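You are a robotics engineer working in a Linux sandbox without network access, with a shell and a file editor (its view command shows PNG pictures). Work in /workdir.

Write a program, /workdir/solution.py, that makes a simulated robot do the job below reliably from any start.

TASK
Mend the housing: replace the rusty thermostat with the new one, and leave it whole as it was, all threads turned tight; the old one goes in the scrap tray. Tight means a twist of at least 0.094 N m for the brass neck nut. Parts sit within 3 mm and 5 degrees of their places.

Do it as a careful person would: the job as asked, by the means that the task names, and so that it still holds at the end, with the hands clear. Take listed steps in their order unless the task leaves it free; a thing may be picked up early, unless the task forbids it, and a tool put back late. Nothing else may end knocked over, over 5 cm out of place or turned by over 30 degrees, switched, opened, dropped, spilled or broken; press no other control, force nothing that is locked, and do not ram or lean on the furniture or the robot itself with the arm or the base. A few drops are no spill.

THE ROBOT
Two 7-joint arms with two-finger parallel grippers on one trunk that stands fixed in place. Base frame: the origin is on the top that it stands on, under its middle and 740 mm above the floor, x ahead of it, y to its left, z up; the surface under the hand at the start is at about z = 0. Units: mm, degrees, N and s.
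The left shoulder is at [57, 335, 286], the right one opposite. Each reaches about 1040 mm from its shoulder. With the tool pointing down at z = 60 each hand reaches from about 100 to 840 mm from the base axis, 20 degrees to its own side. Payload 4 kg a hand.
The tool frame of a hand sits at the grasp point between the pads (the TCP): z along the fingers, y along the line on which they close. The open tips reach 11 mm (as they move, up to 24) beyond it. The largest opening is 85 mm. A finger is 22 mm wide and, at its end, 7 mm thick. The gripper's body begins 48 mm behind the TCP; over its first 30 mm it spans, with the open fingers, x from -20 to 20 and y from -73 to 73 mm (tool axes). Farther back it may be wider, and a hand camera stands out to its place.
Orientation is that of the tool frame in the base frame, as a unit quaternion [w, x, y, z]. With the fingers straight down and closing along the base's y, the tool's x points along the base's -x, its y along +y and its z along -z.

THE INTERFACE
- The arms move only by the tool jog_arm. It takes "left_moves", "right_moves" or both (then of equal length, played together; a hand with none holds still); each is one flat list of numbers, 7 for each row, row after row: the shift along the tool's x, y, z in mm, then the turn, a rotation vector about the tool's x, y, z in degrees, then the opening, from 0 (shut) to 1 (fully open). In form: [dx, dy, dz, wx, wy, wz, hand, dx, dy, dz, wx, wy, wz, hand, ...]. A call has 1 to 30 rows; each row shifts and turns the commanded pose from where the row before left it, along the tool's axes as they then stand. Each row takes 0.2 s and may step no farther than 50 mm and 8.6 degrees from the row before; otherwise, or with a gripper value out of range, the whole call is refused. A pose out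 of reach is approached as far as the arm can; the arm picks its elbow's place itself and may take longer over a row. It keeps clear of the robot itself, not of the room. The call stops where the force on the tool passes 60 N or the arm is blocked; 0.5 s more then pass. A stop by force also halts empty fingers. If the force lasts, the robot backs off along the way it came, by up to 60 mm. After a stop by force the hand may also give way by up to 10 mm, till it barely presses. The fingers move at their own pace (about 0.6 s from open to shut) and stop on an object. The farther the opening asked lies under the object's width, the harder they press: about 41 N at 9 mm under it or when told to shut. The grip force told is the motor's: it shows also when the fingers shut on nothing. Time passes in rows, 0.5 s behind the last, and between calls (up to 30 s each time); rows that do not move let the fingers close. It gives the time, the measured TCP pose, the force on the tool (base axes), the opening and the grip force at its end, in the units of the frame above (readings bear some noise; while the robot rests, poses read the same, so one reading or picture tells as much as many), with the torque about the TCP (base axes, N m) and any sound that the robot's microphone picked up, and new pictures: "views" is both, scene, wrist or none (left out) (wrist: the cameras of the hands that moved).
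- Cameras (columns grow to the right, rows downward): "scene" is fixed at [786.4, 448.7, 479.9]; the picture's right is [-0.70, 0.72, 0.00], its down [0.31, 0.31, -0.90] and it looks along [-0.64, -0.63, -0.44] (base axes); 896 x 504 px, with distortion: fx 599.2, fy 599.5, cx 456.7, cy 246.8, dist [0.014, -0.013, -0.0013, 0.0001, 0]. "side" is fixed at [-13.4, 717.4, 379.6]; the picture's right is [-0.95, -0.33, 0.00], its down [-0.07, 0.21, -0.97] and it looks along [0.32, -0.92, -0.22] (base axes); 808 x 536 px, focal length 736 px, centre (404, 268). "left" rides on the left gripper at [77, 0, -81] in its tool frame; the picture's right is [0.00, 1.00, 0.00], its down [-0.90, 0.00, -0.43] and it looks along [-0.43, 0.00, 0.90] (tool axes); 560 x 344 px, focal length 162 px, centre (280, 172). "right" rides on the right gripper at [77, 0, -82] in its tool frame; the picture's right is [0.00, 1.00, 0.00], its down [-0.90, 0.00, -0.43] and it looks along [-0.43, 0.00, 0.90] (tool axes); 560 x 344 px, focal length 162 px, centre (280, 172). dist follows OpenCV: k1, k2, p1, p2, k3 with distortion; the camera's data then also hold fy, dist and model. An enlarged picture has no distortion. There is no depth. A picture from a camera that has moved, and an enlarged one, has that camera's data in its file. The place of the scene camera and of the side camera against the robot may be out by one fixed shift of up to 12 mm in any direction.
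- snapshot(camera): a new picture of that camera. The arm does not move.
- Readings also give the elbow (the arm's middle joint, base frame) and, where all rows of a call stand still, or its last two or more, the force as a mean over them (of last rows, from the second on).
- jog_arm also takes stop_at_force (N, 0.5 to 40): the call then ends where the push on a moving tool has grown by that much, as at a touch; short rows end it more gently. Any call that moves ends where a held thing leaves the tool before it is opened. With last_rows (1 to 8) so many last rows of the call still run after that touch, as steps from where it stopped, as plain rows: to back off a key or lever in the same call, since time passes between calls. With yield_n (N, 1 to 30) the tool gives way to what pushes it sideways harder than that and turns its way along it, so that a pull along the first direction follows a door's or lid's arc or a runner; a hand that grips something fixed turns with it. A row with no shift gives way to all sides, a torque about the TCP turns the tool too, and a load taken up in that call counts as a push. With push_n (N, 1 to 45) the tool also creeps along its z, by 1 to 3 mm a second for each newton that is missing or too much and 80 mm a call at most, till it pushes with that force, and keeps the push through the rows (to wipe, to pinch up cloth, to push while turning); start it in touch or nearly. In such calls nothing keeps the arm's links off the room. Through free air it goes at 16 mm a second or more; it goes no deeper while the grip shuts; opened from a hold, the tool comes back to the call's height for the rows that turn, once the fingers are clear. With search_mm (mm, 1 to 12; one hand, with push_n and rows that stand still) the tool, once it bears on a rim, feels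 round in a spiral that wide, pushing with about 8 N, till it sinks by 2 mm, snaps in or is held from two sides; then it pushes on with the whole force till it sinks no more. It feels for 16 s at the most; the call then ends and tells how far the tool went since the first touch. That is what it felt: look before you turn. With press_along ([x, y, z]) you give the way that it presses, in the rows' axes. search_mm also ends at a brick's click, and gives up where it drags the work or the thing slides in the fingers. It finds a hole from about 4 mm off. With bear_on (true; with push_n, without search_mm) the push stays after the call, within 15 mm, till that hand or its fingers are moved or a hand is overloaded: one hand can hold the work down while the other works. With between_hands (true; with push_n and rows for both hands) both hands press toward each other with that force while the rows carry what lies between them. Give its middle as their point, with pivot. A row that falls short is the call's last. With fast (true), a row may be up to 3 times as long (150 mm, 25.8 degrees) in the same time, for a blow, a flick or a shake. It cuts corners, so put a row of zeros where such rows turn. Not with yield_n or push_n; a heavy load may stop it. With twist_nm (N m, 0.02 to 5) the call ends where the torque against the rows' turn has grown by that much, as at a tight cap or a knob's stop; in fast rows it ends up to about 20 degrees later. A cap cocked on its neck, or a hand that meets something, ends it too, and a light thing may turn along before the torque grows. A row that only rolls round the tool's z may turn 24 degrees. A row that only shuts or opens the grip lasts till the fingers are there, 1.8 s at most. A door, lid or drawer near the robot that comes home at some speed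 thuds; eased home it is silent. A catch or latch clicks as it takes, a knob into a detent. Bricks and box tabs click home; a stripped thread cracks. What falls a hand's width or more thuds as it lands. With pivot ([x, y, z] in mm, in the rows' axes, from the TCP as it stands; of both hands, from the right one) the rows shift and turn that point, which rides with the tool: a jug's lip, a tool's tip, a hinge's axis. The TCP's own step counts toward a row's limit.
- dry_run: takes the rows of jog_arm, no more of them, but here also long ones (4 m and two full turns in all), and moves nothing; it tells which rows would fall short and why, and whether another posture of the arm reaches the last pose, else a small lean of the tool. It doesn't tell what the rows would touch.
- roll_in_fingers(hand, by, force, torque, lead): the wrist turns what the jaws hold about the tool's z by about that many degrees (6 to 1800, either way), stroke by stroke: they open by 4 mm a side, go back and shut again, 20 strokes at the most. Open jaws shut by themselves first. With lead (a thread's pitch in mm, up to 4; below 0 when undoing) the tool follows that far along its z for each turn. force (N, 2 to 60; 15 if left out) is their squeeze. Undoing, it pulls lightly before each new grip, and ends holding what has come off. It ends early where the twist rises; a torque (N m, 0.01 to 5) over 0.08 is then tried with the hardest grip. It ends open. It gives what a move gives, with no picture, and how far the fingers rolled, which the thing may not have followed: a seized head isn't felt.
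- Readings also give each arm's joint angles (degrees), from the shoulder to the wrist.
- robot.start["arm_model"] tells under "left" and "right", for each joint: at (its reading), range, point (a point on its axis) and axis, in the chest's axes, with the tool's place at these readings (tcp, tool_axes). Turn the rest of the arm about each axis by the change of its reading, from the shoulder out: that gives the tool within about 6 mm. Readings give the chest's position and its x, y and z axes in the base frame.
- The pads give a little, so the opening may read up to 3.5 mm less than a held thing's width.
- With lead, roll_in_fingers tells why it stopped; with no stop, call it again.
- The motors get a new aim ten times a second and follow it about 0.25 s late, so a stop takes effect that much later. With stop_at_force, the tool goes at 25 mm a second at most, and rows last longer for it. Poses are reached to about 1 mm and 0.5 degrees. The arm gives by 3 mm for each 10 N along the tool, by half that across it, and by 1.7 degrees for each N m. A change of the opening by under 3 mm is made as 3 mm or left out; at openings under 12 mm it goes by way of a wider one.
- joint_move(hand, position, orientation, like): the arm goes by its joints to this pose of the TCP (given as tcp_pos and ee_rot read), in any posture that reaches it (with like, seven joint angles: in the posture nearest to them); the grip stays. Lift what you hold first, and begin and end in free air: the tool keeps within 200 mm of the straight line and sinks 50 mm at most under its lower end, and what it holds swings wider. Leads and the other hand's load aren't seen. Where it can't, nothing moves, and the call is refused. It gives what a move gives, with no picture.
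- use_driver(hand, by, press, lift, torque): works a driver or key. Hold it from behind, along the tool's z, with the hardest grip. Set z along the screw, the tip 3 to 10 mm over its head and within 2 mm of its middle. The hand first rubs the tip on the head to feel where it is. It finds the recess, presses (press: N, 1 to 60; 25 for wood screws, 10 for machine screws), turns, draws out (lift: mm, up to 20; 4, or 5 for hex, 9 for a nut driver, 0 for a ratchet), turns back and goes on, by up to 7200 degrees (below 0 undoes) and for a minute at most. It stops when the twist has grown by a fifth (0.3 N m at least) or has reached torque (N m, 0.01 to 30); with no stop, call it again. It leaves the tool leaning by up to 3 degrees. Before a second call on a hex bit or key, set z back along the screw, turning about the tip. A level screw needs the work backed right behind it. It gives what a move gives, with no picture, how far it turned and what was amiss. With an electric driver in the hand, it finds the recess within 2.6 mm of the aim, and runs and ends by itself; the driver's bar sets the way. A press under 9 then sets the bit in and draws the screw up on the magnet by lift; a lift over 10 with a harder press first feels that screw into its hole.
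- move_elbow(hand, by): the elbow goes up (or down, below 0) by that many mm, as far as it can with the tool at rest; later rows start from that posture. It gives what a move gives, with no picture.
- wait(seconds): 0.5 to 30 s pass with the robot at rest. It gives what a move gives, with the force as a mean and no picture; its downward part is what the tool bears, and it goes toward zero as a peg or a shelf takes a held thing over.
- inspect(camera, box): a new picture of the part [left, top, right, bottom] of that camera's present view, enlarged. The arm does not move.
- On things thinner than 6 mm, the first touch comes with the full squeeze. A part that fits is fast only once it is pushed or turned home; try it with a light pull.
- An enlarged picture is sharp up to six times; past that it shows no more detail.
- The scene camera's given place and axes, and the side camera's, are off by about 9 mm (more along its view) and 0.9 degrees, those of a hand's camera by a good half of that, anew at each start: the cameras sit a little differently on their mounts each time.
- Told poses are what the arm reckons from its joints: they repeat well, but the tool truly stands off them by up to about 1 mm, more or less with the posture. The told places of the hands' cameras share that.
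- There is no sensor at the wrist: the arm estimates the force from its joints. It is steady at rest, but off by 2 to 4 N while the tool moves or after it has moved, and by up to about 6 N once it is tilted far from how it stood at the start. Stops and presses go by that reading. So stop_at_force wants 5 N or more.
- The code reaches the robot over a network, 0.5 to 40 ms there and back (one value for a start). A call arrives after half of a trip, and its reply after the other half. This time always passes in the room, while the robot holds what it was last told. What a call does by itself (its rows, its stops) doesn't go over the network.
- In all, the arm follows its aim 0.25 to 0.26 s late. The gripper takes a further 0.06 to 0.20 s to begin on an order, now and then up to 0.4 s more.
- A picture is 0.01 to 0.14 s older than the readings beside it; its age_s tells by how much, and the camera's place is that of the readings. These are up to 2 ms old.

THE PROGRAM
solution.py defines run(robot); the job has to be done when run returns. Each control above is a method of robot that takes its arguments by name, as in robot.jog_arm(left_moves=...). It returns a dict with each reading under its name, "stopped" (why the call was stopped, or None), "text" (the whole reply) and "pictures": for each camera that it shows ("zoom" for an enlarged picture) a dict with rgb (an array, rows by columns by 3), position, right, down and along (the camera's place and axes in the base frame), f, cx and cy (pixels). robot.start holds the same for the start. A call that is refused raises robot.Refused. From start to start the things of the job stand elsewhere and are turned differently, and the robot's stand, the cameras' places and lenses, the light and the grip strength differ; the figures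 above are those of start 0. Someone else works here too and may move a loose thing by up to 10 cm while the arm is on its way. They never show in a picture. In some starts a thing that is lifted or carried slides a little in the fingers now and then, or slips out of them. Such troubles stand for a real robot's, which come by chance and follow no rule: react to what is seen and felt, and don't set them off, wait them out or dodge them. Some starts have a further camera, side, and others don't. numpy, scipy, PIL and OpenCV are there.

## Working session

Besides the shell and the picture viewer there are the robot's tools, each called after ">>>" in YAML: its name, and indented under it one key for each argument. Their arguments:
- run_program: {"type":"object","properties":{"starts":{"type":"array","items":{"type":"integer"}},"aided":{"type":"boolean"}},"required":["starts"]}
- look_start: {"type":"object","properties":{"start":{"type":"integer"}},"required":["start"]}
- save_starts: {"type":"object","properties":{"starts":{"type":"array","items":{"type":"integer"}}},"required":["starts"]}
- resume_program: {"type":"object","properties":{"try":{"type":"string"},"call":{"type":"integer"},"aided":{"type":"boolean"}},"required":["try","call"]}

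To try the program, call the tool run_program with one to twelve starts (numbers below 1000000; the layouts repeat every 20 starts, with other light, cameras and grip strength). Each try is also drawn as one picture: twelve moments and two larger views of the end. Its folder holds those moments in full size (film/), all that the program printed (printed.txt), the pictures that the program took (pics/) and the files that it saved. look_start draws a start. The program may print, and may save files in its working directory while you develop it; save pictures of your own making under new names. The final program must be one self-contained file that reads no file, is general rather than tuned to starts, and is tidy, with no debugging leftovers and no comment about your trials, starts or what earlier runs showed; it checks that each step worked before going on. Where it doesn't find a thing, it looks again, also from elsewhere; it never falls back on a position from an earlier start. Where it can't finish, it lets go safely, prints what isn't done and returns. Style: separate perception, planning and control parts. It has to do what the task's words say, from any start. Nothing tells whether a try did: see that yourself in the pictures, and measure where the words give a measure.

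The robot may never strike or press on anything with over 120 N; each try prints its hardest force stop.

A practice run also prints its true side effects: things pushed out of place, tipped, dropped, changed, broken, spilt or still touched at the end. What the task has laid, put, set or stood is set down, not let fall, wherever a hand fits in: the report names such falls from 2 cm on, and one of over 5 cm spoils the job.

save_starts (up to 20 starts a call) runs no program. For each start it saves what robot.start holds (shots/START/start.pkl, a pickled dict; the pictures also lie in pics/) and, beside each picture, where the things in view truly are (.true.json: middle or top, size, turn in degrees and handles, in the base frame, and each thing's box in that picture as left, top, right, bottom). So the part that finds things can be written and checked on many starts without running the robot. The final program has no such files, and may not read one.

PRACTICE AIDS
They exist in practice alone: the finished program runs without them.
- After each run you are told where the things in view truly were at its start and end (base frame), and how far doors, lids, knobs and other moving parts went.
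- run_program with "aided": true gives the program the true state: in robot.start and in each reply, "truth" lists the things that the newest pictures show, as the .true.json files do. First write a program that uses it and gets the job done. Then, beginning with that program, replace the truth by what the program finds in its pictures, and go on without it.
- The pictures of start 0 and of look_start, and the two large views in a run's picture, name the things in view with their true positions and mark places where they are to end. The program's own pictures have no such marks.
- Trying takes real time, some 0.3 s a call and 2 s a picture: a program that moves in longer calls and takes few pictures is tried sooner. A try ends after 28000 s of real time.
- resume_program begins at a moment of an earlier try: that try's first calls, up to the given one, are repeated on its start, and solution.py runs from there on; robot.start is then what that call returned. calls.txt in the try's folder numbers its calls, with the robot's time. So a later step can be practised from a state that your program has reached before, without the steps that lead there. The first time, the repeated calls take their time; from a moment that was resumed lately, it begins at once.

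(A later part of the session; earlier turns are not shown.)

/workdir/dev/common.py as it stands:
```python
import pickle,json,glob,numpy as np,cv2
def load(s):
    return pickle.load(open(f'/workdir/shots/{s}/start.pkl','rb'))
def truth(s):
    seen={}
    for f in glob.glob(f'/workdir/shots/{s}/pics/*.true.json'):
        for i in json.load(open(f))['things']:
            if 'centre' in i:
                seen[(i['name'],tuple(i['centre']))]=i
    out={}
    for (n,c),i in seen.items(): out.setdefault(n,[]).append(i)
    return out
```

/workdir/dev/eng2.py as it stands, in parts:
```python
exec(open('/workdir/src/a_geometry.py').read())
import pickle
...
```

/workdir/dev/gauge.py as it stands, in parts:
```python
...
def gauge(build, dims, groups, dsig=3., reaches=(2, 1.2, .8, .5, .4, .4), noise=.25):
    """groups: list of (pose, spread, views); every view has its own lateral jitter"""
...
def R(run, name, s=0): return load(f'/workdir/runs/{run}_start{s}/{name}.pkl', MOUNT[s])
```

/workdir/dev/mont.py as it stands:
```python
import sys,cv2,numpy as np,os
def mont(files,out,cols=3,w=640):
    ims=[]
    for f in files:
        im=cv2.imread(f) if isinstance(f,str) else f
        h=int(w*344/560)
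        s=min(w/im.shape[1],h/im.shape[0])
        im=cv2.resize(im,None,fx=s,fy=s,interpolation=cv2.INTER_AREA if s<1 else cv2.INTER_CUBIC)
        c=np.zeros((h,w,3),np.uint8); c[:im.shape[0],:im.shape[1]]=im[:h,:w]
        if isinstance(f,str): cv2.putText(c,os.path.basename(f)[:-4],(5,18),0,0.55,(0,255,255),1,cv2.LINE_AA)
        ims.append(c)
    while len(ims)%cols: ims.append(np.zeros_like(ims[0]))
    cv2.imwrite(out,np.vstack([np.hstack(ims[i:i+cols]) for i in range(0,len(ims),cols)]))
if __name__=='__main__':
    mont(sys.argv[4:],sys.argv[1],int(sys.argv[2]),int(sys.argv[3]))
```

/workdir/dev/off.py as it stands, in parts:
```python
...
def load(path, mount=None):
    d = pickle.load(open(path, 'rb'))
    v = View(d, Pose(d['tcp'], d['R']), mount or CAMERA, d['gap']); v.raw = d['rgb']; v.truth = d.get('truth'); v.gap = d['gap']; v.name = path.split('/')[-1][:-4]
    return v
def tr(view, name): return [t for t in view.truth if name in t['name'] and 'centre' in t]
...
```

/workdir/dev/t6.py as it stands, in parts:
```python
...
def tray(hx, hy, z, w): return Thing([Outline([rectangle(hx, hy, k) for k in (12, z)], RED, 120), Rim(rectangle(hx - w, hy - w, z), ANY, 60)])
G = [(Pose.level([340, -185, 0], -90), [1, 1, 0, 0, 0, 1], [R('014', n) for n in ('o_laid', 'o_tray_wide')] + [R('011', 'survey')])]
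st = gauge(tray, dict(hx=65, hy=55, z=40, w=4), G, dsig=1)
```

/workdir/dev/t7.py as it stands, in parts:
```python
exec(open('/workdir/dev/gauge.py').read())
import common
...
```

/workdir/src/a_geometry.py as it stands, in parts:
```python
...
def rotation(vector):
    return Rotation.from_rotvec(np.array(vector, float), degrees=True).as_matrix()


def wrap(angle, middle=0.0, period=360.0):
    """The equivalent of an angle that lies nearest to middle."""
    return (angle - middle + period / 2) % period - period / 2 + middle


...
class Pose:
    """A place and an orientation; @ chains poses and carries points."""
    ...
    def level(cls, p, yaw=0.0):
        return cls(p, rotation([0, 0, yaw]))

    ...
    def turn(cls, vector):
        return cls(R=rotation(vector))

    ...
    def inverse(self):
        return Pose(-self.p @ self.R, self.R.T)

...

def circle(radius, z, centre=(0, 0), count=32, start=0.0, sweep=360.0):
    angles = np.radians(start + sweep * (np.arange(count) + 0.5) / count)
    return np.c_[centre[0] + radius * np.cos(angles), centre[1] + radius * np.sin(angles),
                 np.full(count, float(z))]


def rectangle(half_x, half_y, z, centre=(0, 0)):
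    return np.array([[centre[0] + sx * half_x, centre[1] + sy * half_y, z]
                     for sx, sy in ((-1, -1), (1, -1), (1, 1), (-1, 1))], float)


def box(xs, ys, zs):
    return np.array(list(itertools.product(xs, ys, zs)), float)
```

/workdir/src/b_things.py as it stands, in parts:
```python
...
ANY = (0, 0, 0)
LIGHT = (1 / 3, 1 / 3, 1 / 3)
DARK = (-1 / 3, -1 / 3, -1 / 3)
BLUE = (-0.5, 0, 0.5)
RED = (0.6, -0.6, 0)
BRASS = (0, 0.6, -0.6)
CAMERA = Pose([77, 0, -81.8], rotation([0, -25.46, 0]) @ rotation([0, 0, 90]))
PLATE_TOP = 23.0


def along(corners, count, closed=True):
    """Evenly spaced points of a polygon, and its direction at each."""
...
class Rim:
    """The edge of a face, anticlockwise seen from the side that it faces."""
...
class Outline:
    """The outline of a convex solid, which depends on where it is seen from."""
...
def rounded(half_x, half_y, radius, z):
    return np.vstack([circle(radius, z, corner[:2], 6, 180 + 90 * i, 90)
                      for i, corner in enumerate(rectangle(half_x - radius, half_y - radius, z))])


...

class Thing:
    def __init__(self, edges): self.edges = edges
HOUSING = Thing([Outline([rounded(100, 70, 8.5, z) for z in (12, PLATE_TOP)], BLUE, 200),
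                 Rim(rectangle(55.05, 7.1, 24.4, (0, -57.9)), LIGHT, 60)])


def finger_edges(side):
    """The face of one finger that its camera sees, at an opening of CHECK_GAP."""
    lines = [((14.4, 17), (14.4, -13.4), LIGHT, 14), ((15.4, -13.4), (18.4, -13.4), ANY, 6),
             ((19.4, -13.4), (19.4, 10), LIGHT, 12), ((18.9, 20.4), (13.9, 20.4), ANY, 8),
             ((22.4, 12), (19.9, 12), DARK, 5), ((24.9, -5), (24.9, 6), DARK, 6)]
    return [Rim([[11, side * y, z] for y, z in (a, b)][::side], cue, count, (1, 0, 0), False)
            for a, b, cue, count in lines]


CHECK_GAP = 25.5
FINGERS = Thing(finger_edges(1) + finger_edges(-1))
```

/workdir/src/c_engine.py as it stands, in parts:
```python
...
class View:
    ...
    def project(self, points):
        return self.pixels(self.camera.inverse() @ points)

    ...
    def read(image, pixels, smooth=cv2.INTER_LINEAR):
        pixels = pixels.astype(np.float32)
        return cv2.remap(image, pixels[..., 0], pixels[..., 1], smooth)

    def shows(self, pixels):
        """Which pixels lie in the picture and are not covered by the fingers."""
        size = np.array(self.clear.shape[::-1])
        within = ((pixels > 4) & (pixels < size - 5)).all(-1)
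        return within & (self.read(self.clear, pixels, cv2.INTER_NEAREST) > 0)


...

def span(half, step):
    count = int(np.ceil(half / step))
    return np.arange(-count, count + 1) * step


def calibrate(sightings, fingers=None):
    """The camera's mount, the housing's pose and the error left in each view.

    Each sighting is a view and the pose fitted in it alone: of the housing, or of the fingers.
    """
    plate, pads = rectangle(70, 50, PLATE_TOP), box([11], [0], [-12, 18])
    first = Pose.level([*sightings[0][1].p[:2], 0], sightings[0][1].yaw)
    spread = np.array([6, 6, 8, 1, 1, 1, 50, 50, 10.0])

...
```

View /workdir/dev/m.png

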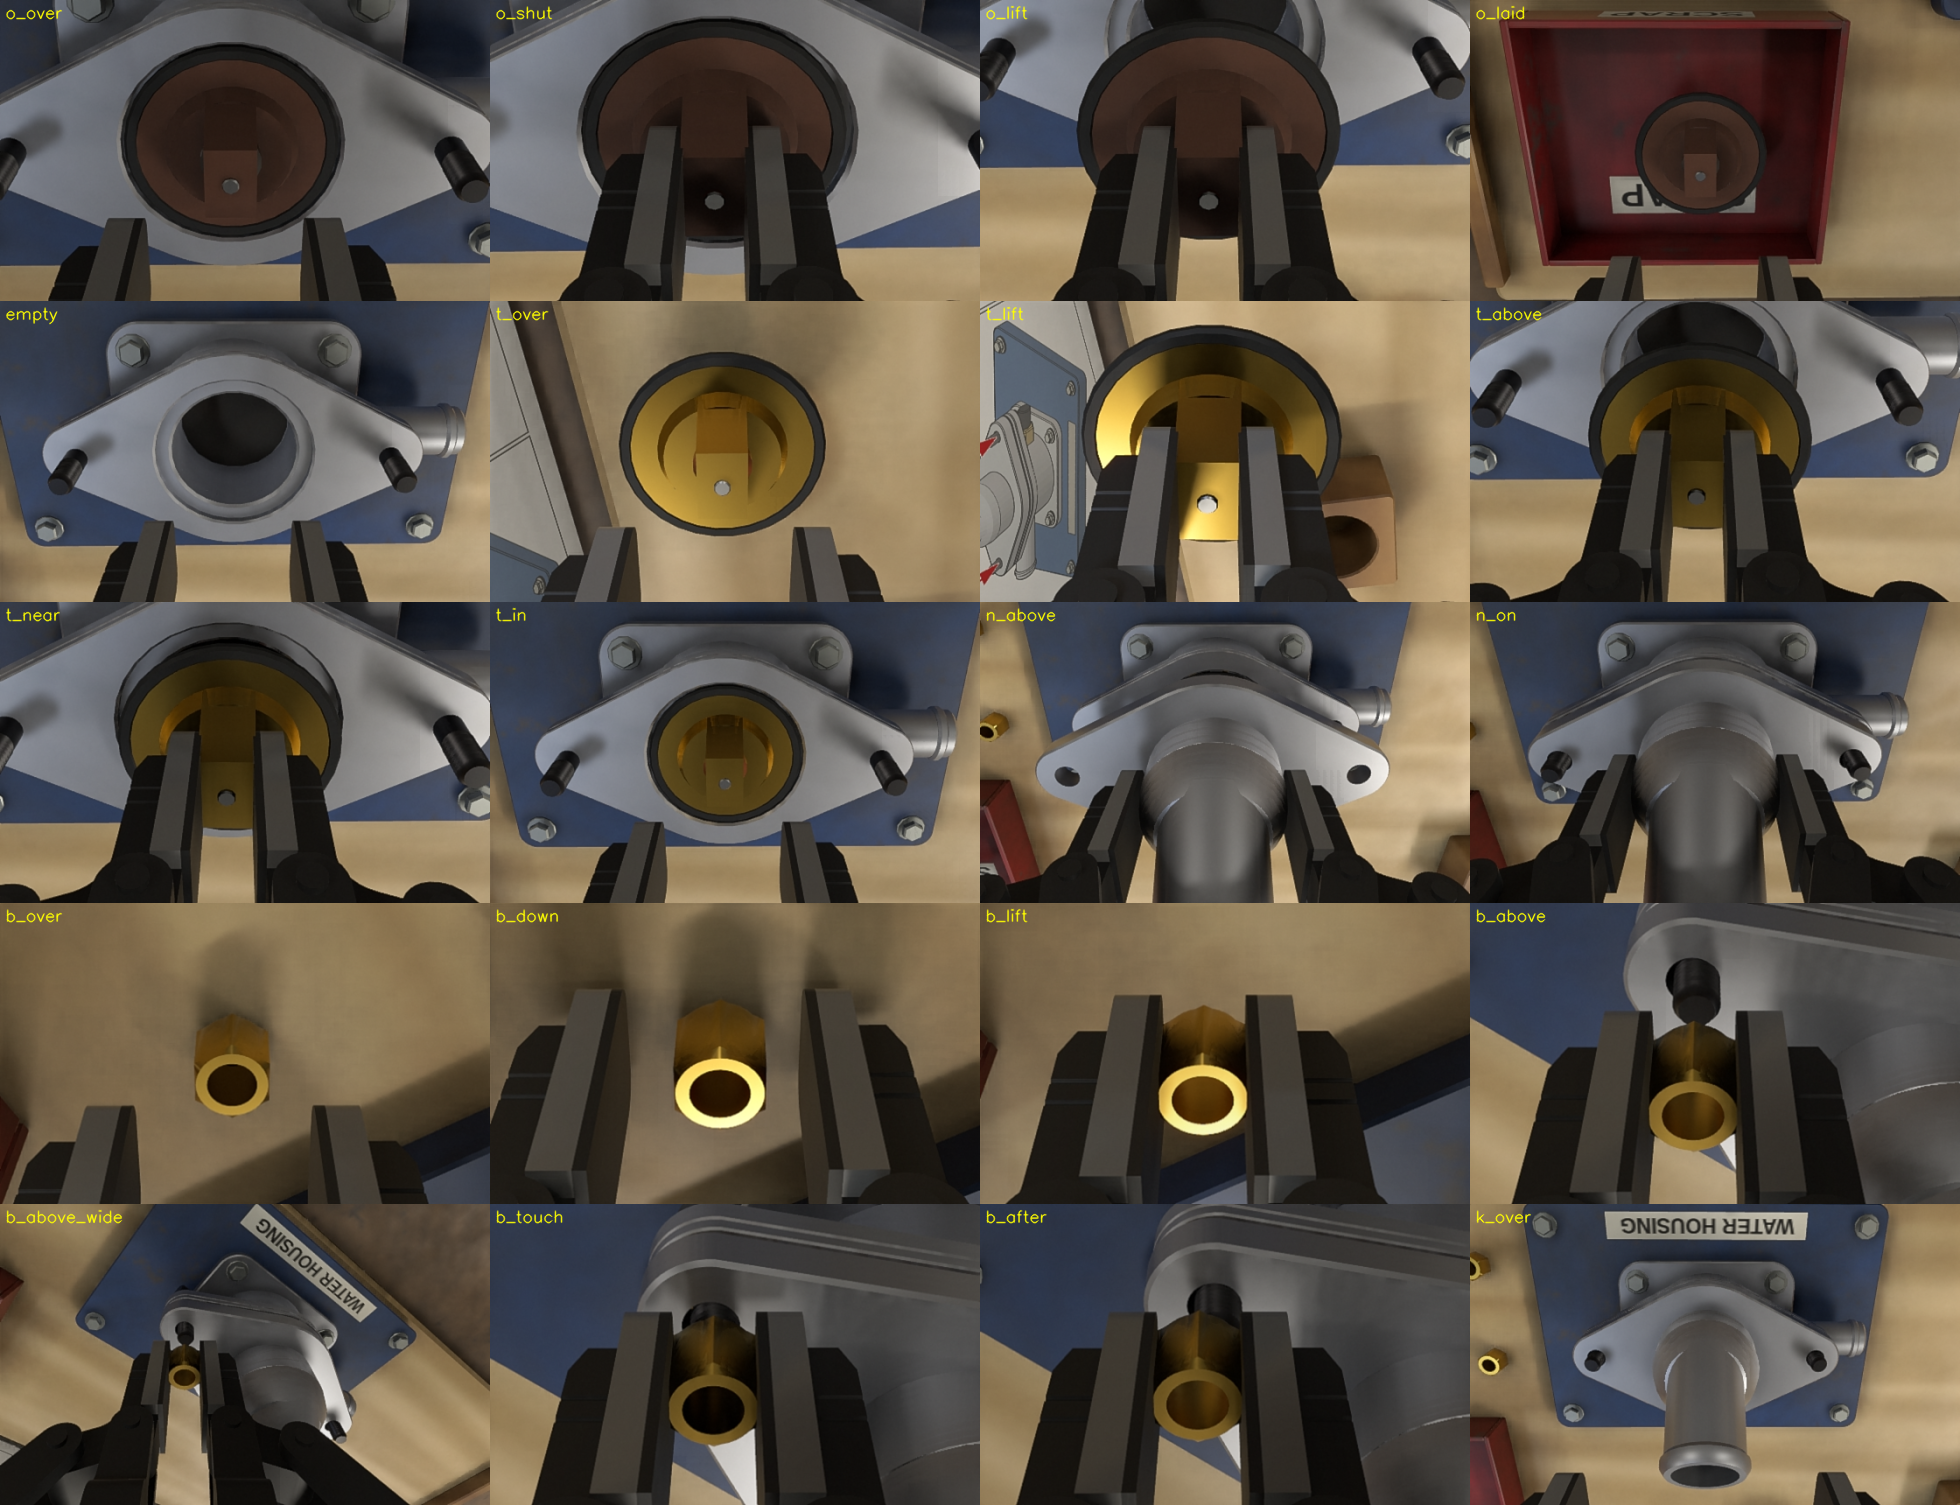

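```bash
cd /workdir && cut -c1-170 runs/017_start0/printed.txt | sed -n 14,75p; cat dev/e10.py dev/e11.py
```

```text
turn cmd 48.0 yaw 48.01 Tz -0.02 gap 12.8 40.8 [] 
turn cmd 38.0 yaw 38.07 Tz -0.06 gap 12.8 40.3 [] 
[([217.0, -35.0, 82.0], -52.0, 0)]
grip cmd 98.0 yaw 98.19 Tz 0.05 gap 12.8 41.0 [] 
[([217.0, -35.0, 82.0], -52.0, 0)]
turn cmd 95.0 yaw 95.27 Tz 0.04 gap 12.8 41.0 [] 
turn cmd 92.0 yaw 92.43 Tz 0.04 gap 12.8 40.6 [] 
   wait cmd 92.0 yaw 92.43 Tz 0.05 gap 12.8 41.3 [('left_mean force', [3.29, 2.63, 1.87]), ('right_mean force', [0.01, 0.86, -0.01])] 
[([217.0, -35.0, 82.0], -58.0, 0)]
turn cmd 89.0 yaw 89.35 Tz 0.09 gap 12.8 40.9 [] 
turn cmd 86.0 yaw 86.11 Tz -0.02 gap 12.8 41.1 [] 
   wait cmd 86.0 yaw 86.11 Tz -0.04 gap 12.8 40.5 [('left_mean force', [0.14, 1.55, 0.37]), ('right_mean force', [0.02, 0.88, -0.01])] 
[([217.0, -35.0, 82.0], -64.0, 0)]
turn cmd 83.0 yaw 83.19 Tz -0.16 gap 12.8 40.9 [] 
turn cmd 80.0 yaw 80.18 Tz -0.07 gap 12.8 40.5 [] 
   wait cmd 80.0 yaw 80.18 Tz -0.09 gap 12.8 40.6 [('left_mean force', [-0.33, 1.65, 1.89]), ('right_mean force', [0.01, 0.87, -0.02])] 
[([217.0, -35.0, 82.0], -70.0, 0)]
turn cmd 77.0 yaw 77.50 Tz -0.01 gap 12.8 41.1 [] 
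turn cmd 74.0 yaw 74.63 Tz 0.08 gap 12.8 40.6 [] 
   wait cmd 74.0 yaw 74.47 Tz 0.07 gap 12.8 41.3 [('left_mean force', [-1.01, 0.71, 1.48]), ('right_mean force', [-0.03, 0.92, -0.03])] 
[([217.0, -35.0, 82.0], -75.0, 0)]
turn cmd 71.0 yaw 71.61 Tz 0.12 gap 13.1 41.1 [] 
turn cmd 68.0 yaw 68.65 Tz 0.33 gap 13.1 40.5 [] 
   wait cmd 68.0 yaw 68.49 Tz 0.11 gap 13.1 40.8 [('left_mean force', [1.04, -0.16, 3.14]), ('right_mean force', [-0.01, 0.89, -0.02])] 
[([217.0, -35.0, 82.0], -80.0, 0)]
turn cmd 65.0 yaw 65.60 Tz 0.2 gap 13.1 40.4 [] 
turn cmd 62.0 yaw 62.93 Tz 0.25 gap 13.1 40.6 [] 
   wait cmd 62.0 yaw 62.67 Tz 0.13 gap 13.1 40.6 [('left_mean force', [-0.17, 0.57, 0.4]), ('right_mean force', [0.01, 0.85, -0.02])] 
[([217.0, -35.0, 81.0], -85.0, 0)]
turn cmd 59.0 yaw 59.84 Tz 0.31 gap 13.1 40.9 [] 
turn cmd 56.0 yaw 56.97 Tz 0.27 gap 13.4 40.5 [] 
   wait cmd 56.0 yaw 56.82 Tz 0.13 gap 13.4 40.7 [('left_mean force', [-0.53, 0.56, 3.06]), ('right_mean force', [0.0, 0.87, 0.02])] 
[([217.0, -35.0, 81.0], -89.0, 0)]
turn cmd 53.0 yaw 53.75 Tz 0.39 gap 13.4 41.0 [] 
turn cmd 50.0 yaw 50.82 Tz 0.5 gap 14.1 41.1 [] 
   wait cmd 50.0 yaw 50.57 Tz 0.4 gap 14.1 41.2 [('left_mean force', [-1.55, 1.95, 2.9]), ('right_mean force', [-0.01, 0.88, 0.07])] 
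[([217.0, -35.0, 81.0], -91.0, 0)]
turn cmd 47.0 yaw 47.80 Tz 0.36 gap 14.1 40.6 [] 
turn cmd 44.0 yaw 44.77 Tz 0.45 gap 14.4 40.8 [] 
   wait cmd 44.0 yaw 44.67 Tz 0.36 gap 14.4 40.8 [('left_mean force', [-0.12, 2.47, 2.98]), ('right_mean force', [-0.02, 0.88, 0.04])] 
[([217.0, -35.0, 81.0], -91.0, 0)]
turn cmd 41.0 yaw 41.84 Tz 0.31 gap 14.4 40.5 [] 
turn cmd 38.0 yaw 38.54 Tz 0.35 gap 14.7 41.3 [] 
   wait cmd 38.0 yaw 38.43 Tz 0.25 gap 14.7 40.7 [('left_mean force', [1.04, 1.22, 2.58]), ('right_mean force', [-0.04, 0.91, 0.02])] 
[([217.0, -35.0, 81.0], -92.0, 0)]
2.7, 40.7, 114.1, -30.3, 44.2, 105.1]
left_elbow: [46.1, 99.1, 637.2]
right_tcp_pos: [249.6, -559.9, 400.1]
right_ee_rot: [0.001, 0.382, 0.924, 0.002]
right_ft_force: [0.2, 0.8, -0.2]
right_mean force: [-0.04, 0.91, 0.02]
right_torque: [-0.03, 0.03, 0.0]
right_finger_gap: 85.1
right_finger_force: 0.0
right_joint angles: [-50.9, -2.2, 0.1, 91.6, -0.2, 90.7, -174.0]
right_elbow: [46.0, -320.9, 706.1]
chest position: [-0.2, 0.1, 285.7]
chest axes: [[1.0, 0.0, 0.0], [0.0, 1.0, 0.0], [0.0, 0.0, 1.0]]
def run(robot):
    L = Hand(robot, 'left'); Rh = Hand(robot, 'right')
    (c, hy, _), = tr(robot.start, 'water housing'); H = rz(hy); O = np.array([c[0], c[1], 0.])
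    W = lambda x, y, z: O + H @ [x, y, z]
    Rh.go([250, -560, 400], yaw=-45)
    L.go([440, 60, 400], yaw=0); L.see('survey')
    (T, ty, tt), = tr(L.last, 'new thermostat'); T = np.array(T)
    n = L.neutral(O)
    L.go(W(0, 0, 330), yaw=n - 120); L.go(W(0, 0, 180))
    for i, a in enumerate((-120, -60, 0, 60, 120)):
        L.go(yaw=n + a); L.see(f'h{i}', W(0, 0, 40), 110)
    for sgn in (1, -1):
        N = W(55 * sgn, 0, 0)
        L.go(W(0, 0, 190), yaw=hy + (-22 if sgn > 0 else 22) + (180 if abs(wrap(hy - n)) > 90 else 0), grip=0.3)
        L.go(N + [0, 0, 190]); L.go(N + [0, 0, 135]); L.see(f'n{sgn}', N + [0, 0, 88]); L.go(N + [0, 0, 190])
    side = 1 if hy < -45 else -1
    S = W(side * 170, -10, 0)
    L.go(S + [0, 0, 200], yaw=hy - 90 + (0 if abs(wrap(hy - 90 - L.neutral(S))) < 90 else 180)); L.go(S + [0, 0, 120])
    for g in (0.15, 0.3, 0.6, 1.0):
        L.jaw(g); L.see(f'f{int(g*100)}', L.p + L.R @ [0, 0, 0], 50 if g < 0.5 else 75 if g < 0.9 else 105)
    L.see('fwide')
    L.go(S + [0, 0, 220], grip=0.45)
    for i, a in enumerate((-50, 0, 50)):
        L.go([T[0], T[1], 220], yaw=hy - 90 + a)
        if i == 0: L.see('twide'); L.see('tfar', T)
        L.go([T[0], T[1], 125]); L.see(f't{i}', T)
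    L.go([T[0], T[1], 220])
def run(robot):
    L = Hand(robot, 'left'); Rh = Hand(robot, 'right')
    (c, hy, _), = tr(robot.start, 'water housing'); H = rz(hy); O = np.array([c[0], c[1], 0.])
    W = lambda x, y, z: O + H @ [x, y, z]
    def tell(): print(L.r['stopped'], '|', ' '.join(l for l in L.r['text'].split('\n') if not l.startswith(('right_', 'chest', 'left_f', 'left_to', 'left_m'))))
    L.go([440, 60, 400], yaw=0); tell()
    n = L.neutral(O)
    L.go(W(0, 0, 330), yaw=n - 120); tell()
    print(robot.dry_run(left_moves=[0, 0, 150, 0, 0, 0, 1])['text'])
    L.go(W(0, 0, 180)); tell()
    L.r = robot.move_elbow(hand='left', by=-60); tell()
```

```bash
cd /workdir && cat > dev/t8.py <<'EOF'
exec(open('/workdir/dev/off.py').read())
import common
for s in range(20):
    st = common.load(s); T = truth(s); t = T['water housing'][0]; H = Pose.level([*t['centre'][:2], 0], t['yaw'])
    n = T['new thermostat'][0]; l = T['thermostat leaflet'][0]
    print(s, t['centre'][:2], t['yaw'], 'new', H.inverse() @ np.array(n['centre']), wrap(n['yaw'] - t['yaw']), n['tilt'], 'leaf', H.inverse() @ np.array(l['centre']), 'L', st['left_tcp_pos'], 'R', st['right_tcp_pos'], st['left_joint angles'][:3])
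print(st.keys()); print(st['text'][:1500])
EOF
python dev/t8.py
```

```text
0 [217.0, 20.0] -90.0 new [-67. 180.  35.] 82.0 0 leaf [  0. 333. 133.] L [412.0, 203.6, 375.8] R [347.5, -144.4, 388.6] [-33.3, 23.7, -79.2]
1 [217.0, 20.0] -90.0 new [-146.  181.   35.] -42.0 0 leaf [ 10. 337. 133.] L [336.5, 166.8, 422.2] R [362.3, -100.5, 378.6] [21.2, 1.5, -9.2]
2 [267.0, 20.0] -90.0 new [-59. 128.  35.] -93.0 0 leaf [  0. 333. 133.] L [356.0, 121.5, 395.6] R [348.6, -141.2, 393.9] [16.0, 7.6, -22.3]
3 [217.0, 20.0] -90.0 new [-147.  174.   35.] -62.0 0 leaf [  0. 333. 133.] L [326.0, 187.9, 420.8] R [423.3, -179.4, 333.0] [27.9, -1.6, 0.0]
4 [217.0, 20.0] -90.0 new [-274.  134.   35.] -134.0 0 leaf [  0. 333. 133.] L [387.4, 247.6, 351.8] R [354.4, -125.5, 419.5] [-4.7, 4.4, -20.2]
5 [530.0, -33.0] 0.0 new [-73. 143.  35.] 35.0 0 leaf [-37. 339. 133.] L [407.1, 214.5, 346.0] R [349.3, -140.5, 425.2] [-37.5, 26.8, -84.7]
6 [267.0, 20.0] -90.0 new [-243.  148.   36.] 34.0 7 leaf [  0. 333. 133.] L [416.5, 194.7, 328.4] R [429.9, -162.7, 358.9] [-4.6, 12.3, -31.5]
7 [217.0, 20.0] -90.0 new [-118.  135.   35.] -37.0 0 leaf [  0. 333. 133.] L [355.8, 123.4, 402.9] R [437.2, -141.4, 351.2] [14.7, 7.5, -23.6]
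8 [217.0, 20.0] -90.0 new [-102.  162.   35.] -25.0 0 leaf [ 54. 336. 133.] L [421.4, 183.6, 374.9] R [358.0, -115.7, 432.0] [-19.0, 17.8, -57.0]
9 [530.0, -33.0] 0.0 new [-268.   91.   35.] -147.0 0 leaf [  0. 333. 133.] L [429.0, 165.3, 355.4] R [420.9, -185.3, 331.0] [2.7, 14.7, -28.2]
10 [430.0, -33.0] 0.0 new [-25. 150.  35.] 72.0 0 leaf [  0. 333. 133.] L [411.0, 206.3, 386.8] R [420.8, -185.4, 346.9] [-33.7, 23.9, -80.6]
11 [217.0, 20.0] -90.0 new [-265.  180.   35.] -72.0 0 leaf [  0. 333. 133.] L [451.2, 303.1, 341.7] R [358.6, -113.5, 419.6] [130.1, -42.9, 77.8]
12 [217.0, 20.0] -90.0 new [-278.  198.   35.] -168.0 0 leaf [  0. 333. 133.] L [411.7, 205.3, 353.1] R [353.2, -129.7, 407.8] [-34.5, 26.6, -82.7]
13 [217.0, 20.0] -90.0 new [-31. 129.  35.] -172.0 0 leaf [  2. 338. 133.] L [426.4, 172.4, 348.2] R [399.8, -227.4, 331.8] [-19.0, 21.2, -60.9]
14 [430.0, -33.0] 0.0 new [  3. 127.  35.] 154.0 0 leaf [  0. 333. 133.] L [330.1, 180.9, 379.4] R [424.8, -175.4, 335.3] [26.7, -0.7, -2.0]
15 [217.0, 20.0] -90.0 new [-267.  219.   35.] -167.0 0 leaf [  0. 333. 133.] L [380.1, 258.8, 385.1] R [432.6, -155.2, 359.3] [129.3, -38.7, 65.8]
16 [267.0, 20.0] -90.0 new [-246.  123.   36.] -99.0 6 leaf [  0. 333. 133.] L [467.2, 277.9, 328.7] R [358.1, -114.1, 379.4] [-38.4, 30.1, -74.5]
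17 [217.0, 20.0] -90.0 new [-202.  191.   36.] 13.0 7 leaf [  0. 333. 133.] L [327.9, 185.3, 379.3] R [356.4, -123.0, 387.8] [26.3, -1.3, -1.7]
18 [217.0, 20.0] -90.0 new [-52. 163.  35.] -19.0 0 leaf [-89. 333. 133.] L [347.8, 142.4, 390.1] R [413.4, -200.9, 355.1] [10.8, 4.9, -24.2]
19 [430.0, -33.0] 0.0 new [-15. 122.  35.] 131.0 0 leaf [-19. 336. 133.] L [353.6, 128.5, 383.5] R [355.4, -122.8, 375.0] [13.9, 6.9, -23.4]
dict_keys(['stopped', 'text', 't', 'left_tcp_pos', 'left_ee_rot', 'left_ft_force', 'left_torque', 'left_finger_gap', 'left_finger_force', 'left_joint angles', 'left_elbow', 'right_tcp_pos', 'right_ee_rot', 'right_ft_force', 'right_torque', 'right_finger_gap', 'right_finger_force', 'right_joint angles', 'right_elbow', 'chest position', 'chest axes', 'pictures', 'arm_model'])
t: 0.0
left_tcp_pos: [353.6, 128.5, 383.5]
left_ee_rot: [0.0, 0.0, 1.0, 0.0]
left_ft_force: [-0.3, 0.1, -0.1]
left_torque: [-0.04, -0.05, -0.02]
left_finger_gap: 85.2
left_finger_force: 0.1
left_joint angles: [13.9, 6.9, -23.4, 85.7, 2.7, 88.0, 142.7]
left_elbow: [108.1, 324.1, 704.0]
right_tcp_pos: [355.4, -122.8, 375.0]
right_ee_rot: [0.001, 0.0, 1.0, -0.001]
right_ft_force: [0.0, 0.0, -0.1]
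right_torque: [0.0, -0.01, 0.0]
right_finger_gap: 85.2
right_finger_force: 0.1
right_joint angles: [13.2, 7.7, -25.4, 86.5, 3.4, 86.5, 141.4]
right_elbow: [114.2, -323.1, 702.8]
chest position: [0.1, 0.1, 285.8]
chest axes: [[1.0, 0.0, 0.0], [0.0, 1.0, 0.0], [0.0, 0.0, 1.0]]
```

```bash
cd /workdir && ls runs/014_start0/film | head -20; python dev/mont.py dev/m.png 3 660 runs/011_start{0,6,9,17,35,53}/survey.png runs/002_start0/side_217.png runs/003_start0/s0.png runs/004_start0/s0.png
```

```text
00_276s.png
01_291s.png
02_291s.png
03_308s.png
04_308s.png
05_324s.png
06_324s.png
07_335s.png
08_335s.png
09_352s.png
10_352s.png
11_368s.png
```

View /workdir/dev/m.png

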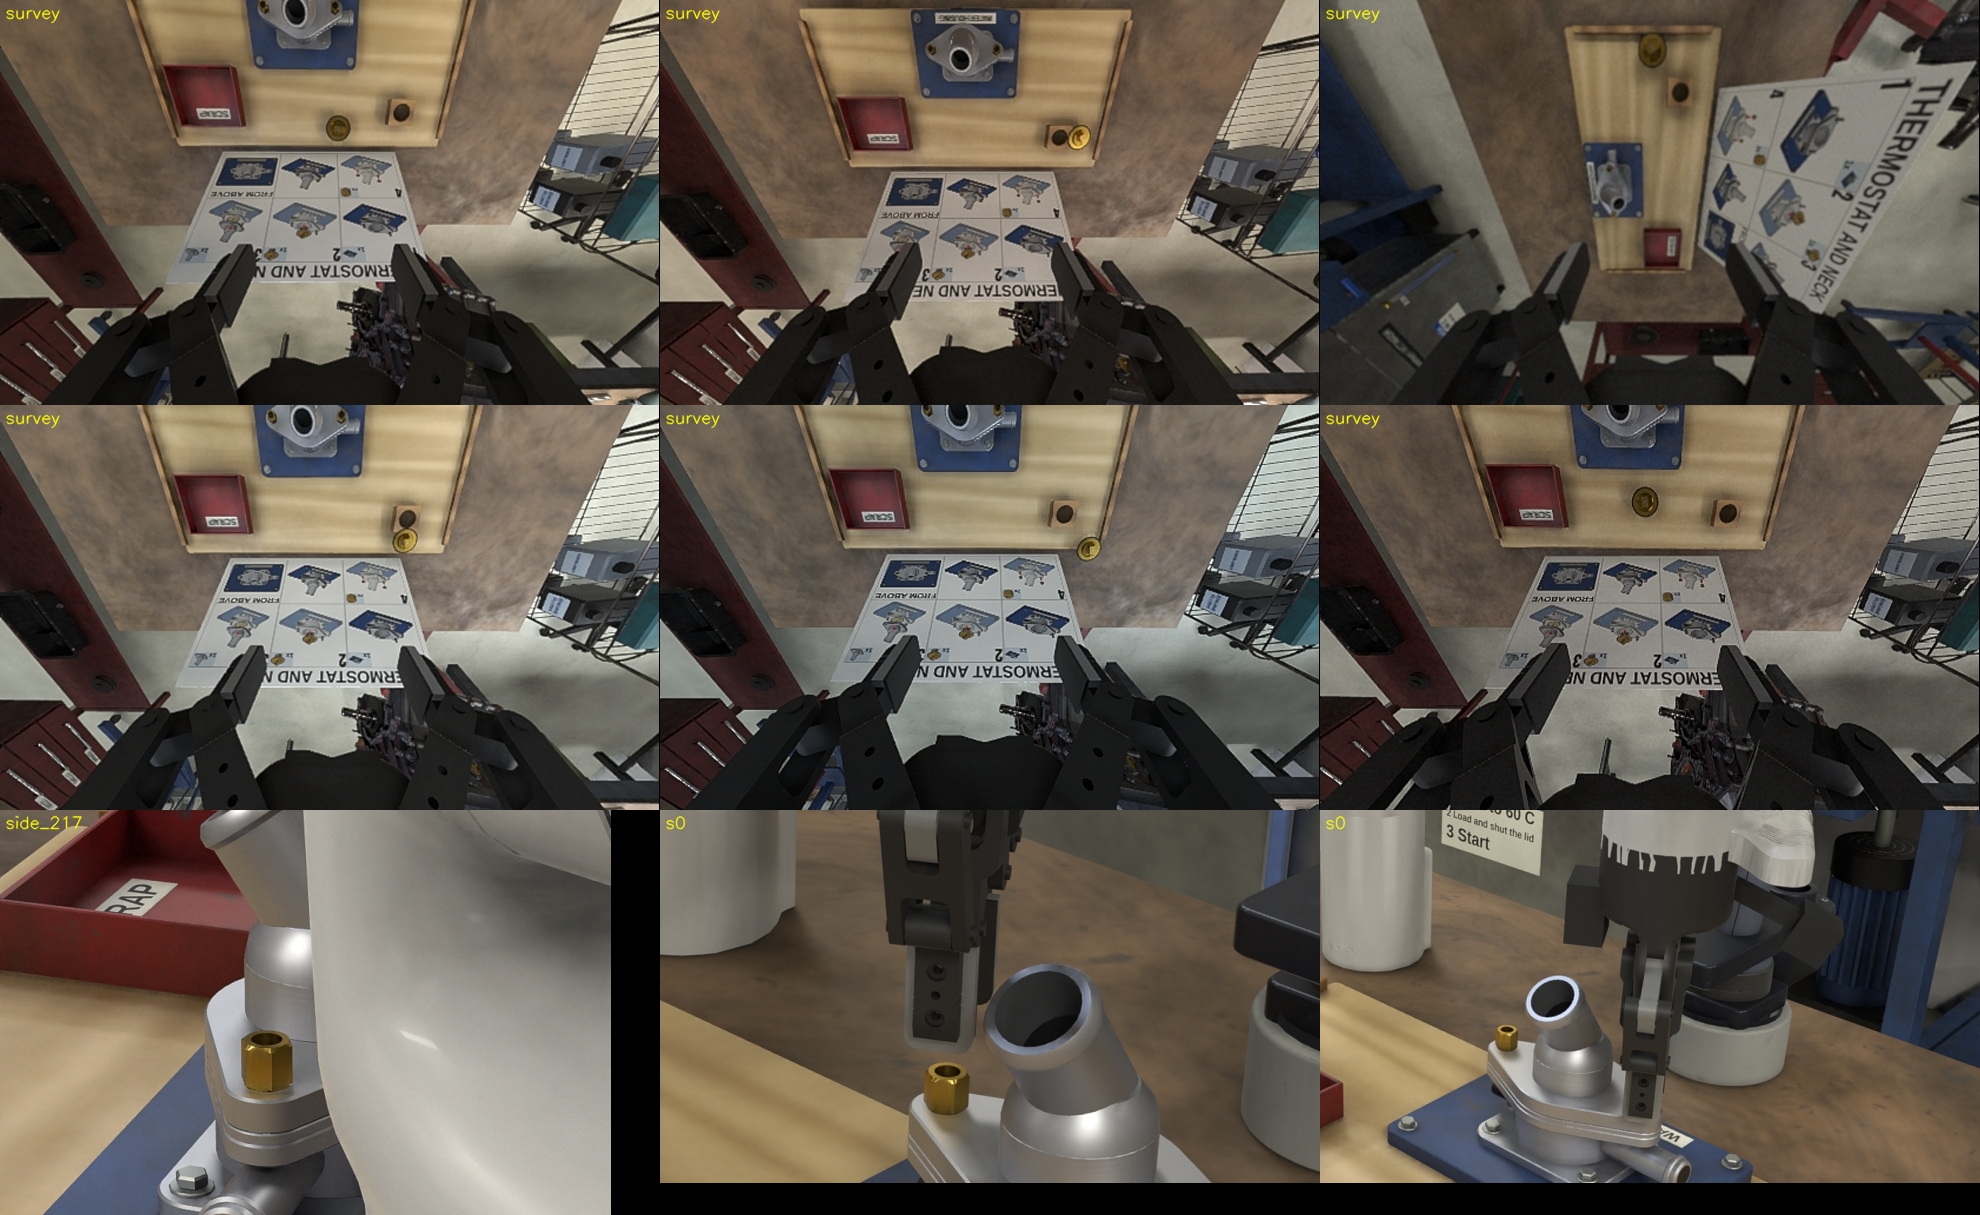

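View /workdir/runs/014_start0/film.png

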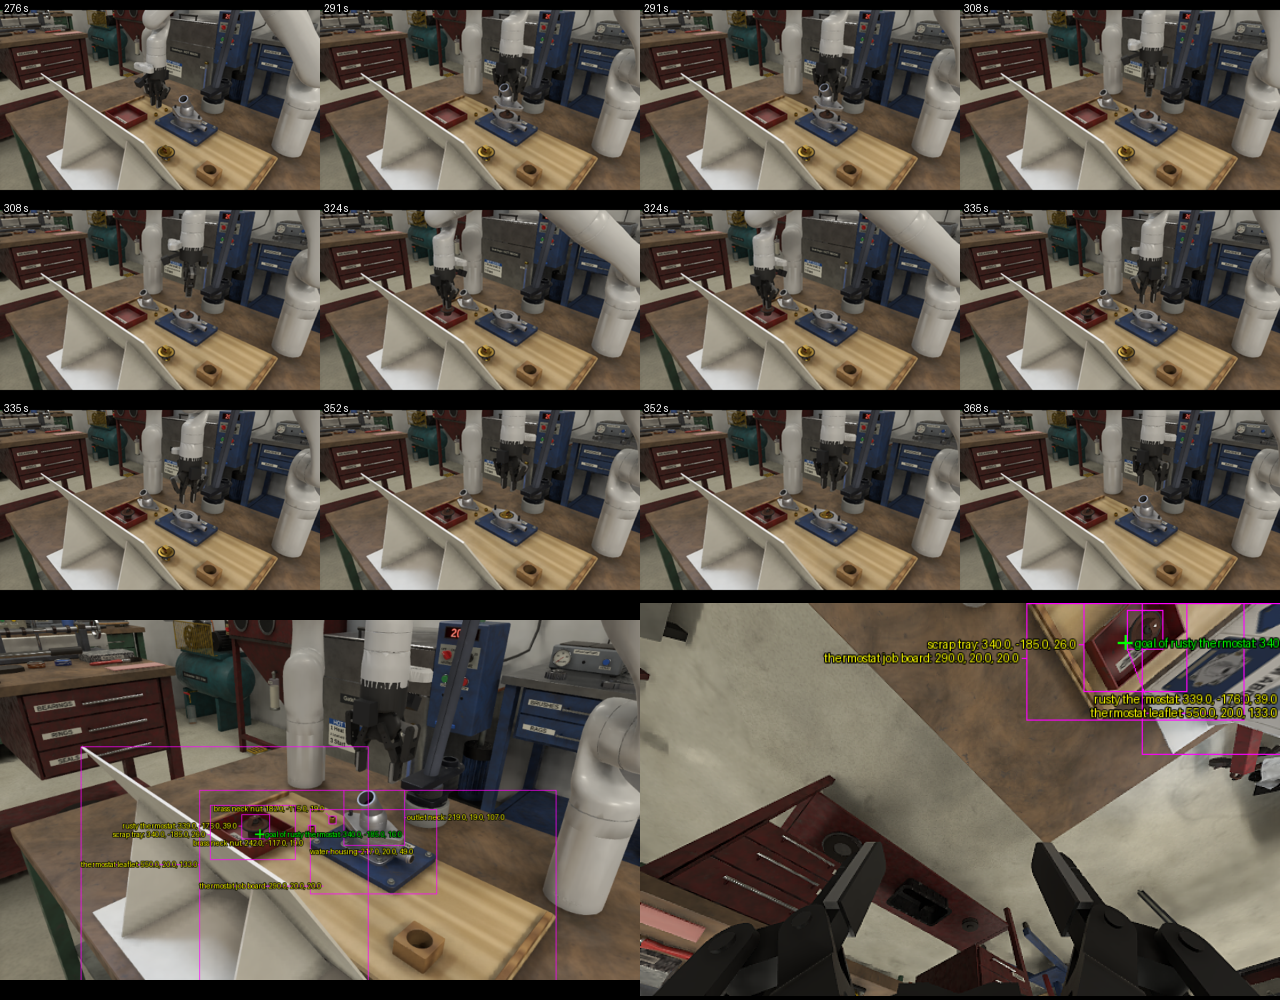

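```bash
cd /workdir && python - <<'EOF'
s = open('src/b_things.py').read()
head = s[:s.index('class Thing:')]
tail = '''class Thing:
    """A kind of thing: how it looks, the room that it takes, and how it is held.

    tint bounds its log(red / green) and log(green / blue) against those of the board.
    Its origin stands foot above what it rests on.  It is gripped across its own x,
    with the grasp point grip above its origin, and is width wide there.
    """

    def __init__(self, edges, bulk=(), tint=None, size=0, period=360, foot=0, grip=0, width=0):
        self.edges, self.tint, self.size, self.period = edges, tint, size, period
        self.bulk = np.vstack([np.zeros((0, 3)), *bulk])
        self.foot, self.grip, self.width = foot, grip, width
        self.opening = width + 10 + size / 15

    def holds(self):
        """The poses of the tool, in the thing's frame, in which it can be gripped."""
        return [pointing_down([0, 0, self.grip], 90 + turn) for turn in range(0, 360, min(self.period, 180))]


def flange(z):
    points = np.vstack([circle(37, z, count=48)] + [circle(12, z, (x, 0), 24) for x in STUDS])
    return points[cv2.convexHull(points[:, :2].astype(np.float32), returnPoints=False)[:, 0]]


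def bridge_edges():
    """The sides of the two legs that carry a thermostat's bridge."""
    return [Rim([[k * x, k * y, z] for x, y, z in line], ANY, 8, (0, 0.93 * k, 0.38), False)
            for k in (1, -1) for line in ([(6, 9, 22.1), (6, 14.8, 7.9)], [(-6, 14.8, 7.9), (-6, 9, 22.1)])]


def finger_edges(side):
    """The face of one finger that its camera sees, at an opening of CHECK_GAP."""
    lines = [((14.4, 17), (14.4, -13.4), LIGHT, 14), ((15.4, -13.4), (18.4, -13.4), ANY, 6),
             ((19.4, -13.4), (19.4, 10), LIGHT, 12), ((18.9, 20.4), (13.9, 20.4), ANY, 8),
             ((22.4, 12), (19.9, 12), DARK, 5), ((24.9, -5), (24.9, 6), DARK, 6)]
    return [Rim([[11, side * y, z] for y, z in (a, b)][::side], cue, count, (1, 0, 0), False)
            for a, b, cue, count in lines]


def thermostat(tint):
    return Thing([Outline([circle(26.9, 2.8), circle(26.9, 4.4)], DARK, 60), Rim(circle(23.8, 4.8), LIGHT, 50),
                  Rim(circle(17, 4.8), ANY, 24), Rim(rectangle(6, 9, 22.1), ANY, 40),
                  Rim(circle(1.9, 22.6), ANY, 14), *bridge_edges()],
                 [circle(27, 4, count=16), circle(12, -23, count=8), rectangle(6, 9, 23)],
                 tint, size=54, period=180, foot=23, grip=35.5, width=12.2)


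FINGERS = Thing(finger_edges(1) + finger_edges(-1))
HOUSING = Thing([Outline([rounded(100, 70, 8.5, z) for z in (BOARD_TOP, PLATE_TOP)], BLUE, 200),
                 Rim(rectangle(55.05, 7.1, 24.4, (0, -57.9)), LIGHT, 60)],
                [box(span(100, 20), span(70, 14), [PLATE_TOP]), along(flange(65), 36)[0], circle(20, 65, count=8),
                 box(STUDS, [0], [75, 85]), box([-85, -70], [-12, 0, 12], [55])],
                tint=((-1, -0.13), (-1.5, -0.32)), size=200)
TRAY = Thing([Outline([rectangle(64.8, 54.6, z) for z in (0, 28)], RED, 120),
              Rim(rectangle(61.8, 51.6, 28), ANY, 60)],
             [along(rectangle(63, 53, 28), 48)[0]], tint=((0.2, 2), (-1, -0.12)), size=130, period=180)
NUT = Thing([Outline([circle(7.5, z, count=6) for z in (-5.3, 5.3)]
                     + [circle(6.26, z, count=18) for z in (-6.55, 6.55)], BRASS, 60),
             Rim(circle(6.26, 6.55), ANY, 30), Rim(circle(4.24, 6.55), DARK, 30)],
            [circle(7.5, z, count=6) for z in (-6.5, 6.5)],
            tint=((-0.12, 0.4), (0.2, 3)), size=16, period=60, foot=6.5, grip=19.5, width=12.8)
MOUTH = Pose([0, 25.2, 63.9], rotation([-35.2, 0, 0]))
NECK = Thing([Rim(flange(-0.8), ANY, 120), *[Rim(circle(4.5, 0, (x, 0)), DARK, 16) for x in STUDS],
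              Outline([circle(25, 0), circle(25, 20)], ANY, 30), Rim(MOUTH @ circle(13.6, 0), DARK, 30, MOUTH.R[:, 2]),
              Outline([MOUTH @ circle(r, z) for r, z in ((16.5, 0), (18.4, -3.2), (18.4, -6))], ANY, 44)],
             [along(flange(z), 36)[0] for z in (0, -10)] + [circle(25, 24, count=16)]
             + [MOUTH @ circle(18, z, count=16) for z in (-2, -20)],
             tint=((-0.3, -0.04), (-0.5, -0.17)), size=134, foot=10, grip=33, width=48.3)
NEW_THERMOSTAT = thermostat(((-0.12, 0.4), (0.2, 3)))
OLD_THERMOSTAT = thermostat(((0.13, 0.6), (-0.17, 0.12)))
'''
head = head.replace('''PLATE_TOP = 23.0
''', '''CHECK_GAP = 25.5

# Measures in the housing's frame: its origin is on the table, the studs lie along x, the spout leans to y.
BOARD_TOP, PLATE_TOP = 12.0, 23.0
BOARD = Pose([0, 73, 0])
STUDS = (55, -55)
THERMOSTAT_SEAT, NECK_SEAT = 59.5, 75.0
NUT_SEAT, THREAD_START, PITCH = 81.5, 89.0, 1.25
TIGHT = 0.094
''')
open('src/b_things.py', 'w').write(head + tail)
g = open('src/a_geometry.py').read()
g = g.replace('''def circle(radius''', '''def pointing_down(p, yaw):
    return Pose.level(p, yaw) @ Pose.turn([0, 180, 0])


def span(half, step):
    count = int(np.ceil(half / step))
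    return np.arange(-count, count + 1) * step


def circle(radius''')
open('src/a_geometry.py', 'w').write(g)
e = open('src/c_engine.py').read()
i = e.index('def span('); j = e.index('def calibrate(')
open('src/c_engine.py', 'w').write(e[:i] + e[j:])
EOF
cat > dev/t9.py <<'EOF'
exec(open('/workdir/dev/gauge.py').read())
def chroma(c): c = np.log(c + 8.); return np.stack([c[..., 0] - c[..., 1], c[..., 1] - c[..., 2], c.mean(-1)], -1)
def col(v, P):
    px = v.project(P)[None]; ok = v.shows(px)[0]
    c = chroma(v.read(v.rgb, px)[0][ok]); return np.percentile(c, [10, 50, 90], axis=0).T.ravel()
v = R('014', 'o_tray_wide'); print('wood', col(v, HP[0] @ box(span(100, 10), [100, 120], [12])))
for run, n in (('014', 'o_laid'), ('014', 'o_over'), ('013', 's0'), ('013', 's2')):
    v = R(run, n); t = tr(v, 'rusty')[0]; P = Pose.level(t['centre'], t['yaw'])
    print(n, col(v, P @ np.vstack([circle(r, 5) for r in (12, 19, 21)])))
v = R('014', 'o_laid'); print('tray', col(v, HP[0] @ box(205 + span(50, 10), [85, 90], [16])))
for s in (0, 6, 9, 17, 22, 35, 53):
    v = R('011', 'twide', s); t = tr(v, 'new th')[0]; P = Pose.level(t['centre'], t['yaw'])
    print(s, 'wood', col(v, HP[s] @ box(span(280, 10), [80, 90, 100, 200], [12])), 'new', col(v, P @ np.vstack([circle(r, 5) for r in (12, 19, 21)])))
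EOF
python dev/t9.py
```

```text
wood [0.12 0.14 0.16 0.23 0.27 0.3  4.85 5.   5.12]
o_laid [0.32 0.33 0.35 0.17 0.19 0.2  3.73 3.96 4.07]
o_over [0.31 0.33 0.35 0.16 0.19 0.22 3.62 3.88 3.99]
s0 [0.32 0.34 0.35 0.17 0.19 0.21 3.74 4.   4.08]
s2 [0.31 0.33 0.34 0.16 0.18 0.2  3.78 4.03 4.14]
tray [ 0.45  0.55  0.76 -0.    0.02  0.1   3.15  3.83  3.98]
0 wood [0.12 0.15 0.34 0.06 0.28 0.34 4.35 4.85 4.97] new [0.21 0.22 0.3  0.7  0.82 1.1  3.72 3.98 4.1 ]
6 wood [0.16 0.17 0.19 0.27 0.31 0.33 4.71 4.79 4.91] new [0.22 0.24 0.39 0.68 0.79 1.24 3.52 4.31 4.66]
9 wood [0.12 0.13 0.19 0.27 0.3  0.59 4.1  4.82 4.89] new [0.2  0.22 0.31 0.7  0.82 1.16 3.53 4.09 4.32]
17 wood [0.09 0.1  0.11 0.21 0.24 0.27 4.98 5.06 5.23] new [0.16 0.18 0.29 0.59 0.77 1.12 3.67 4.12 4.36]
22 wood [ 0.11  0.12  0.4  -0.04  0.22  0.27  4.33  5.03  5.21] new [0.18 0.2  0.27 0.63 0.73 0.93 3.98 4.15 4.34]
35 wood [0.06 0.07 0.09 0.18 0.22 0.25 4.85 4.94 5.1 ] new [0.13 0.15 0.24 0.58 0.77 1.05 3.62 4.12 4.28]
53 wood [ 0.11  0.14  0.43 -0.01  0.25  0.3   4.09  4.79  5.02] new [0.18 0.21 0.31 0.68 0.77 1.04 3.4  3.92 4.06]
```

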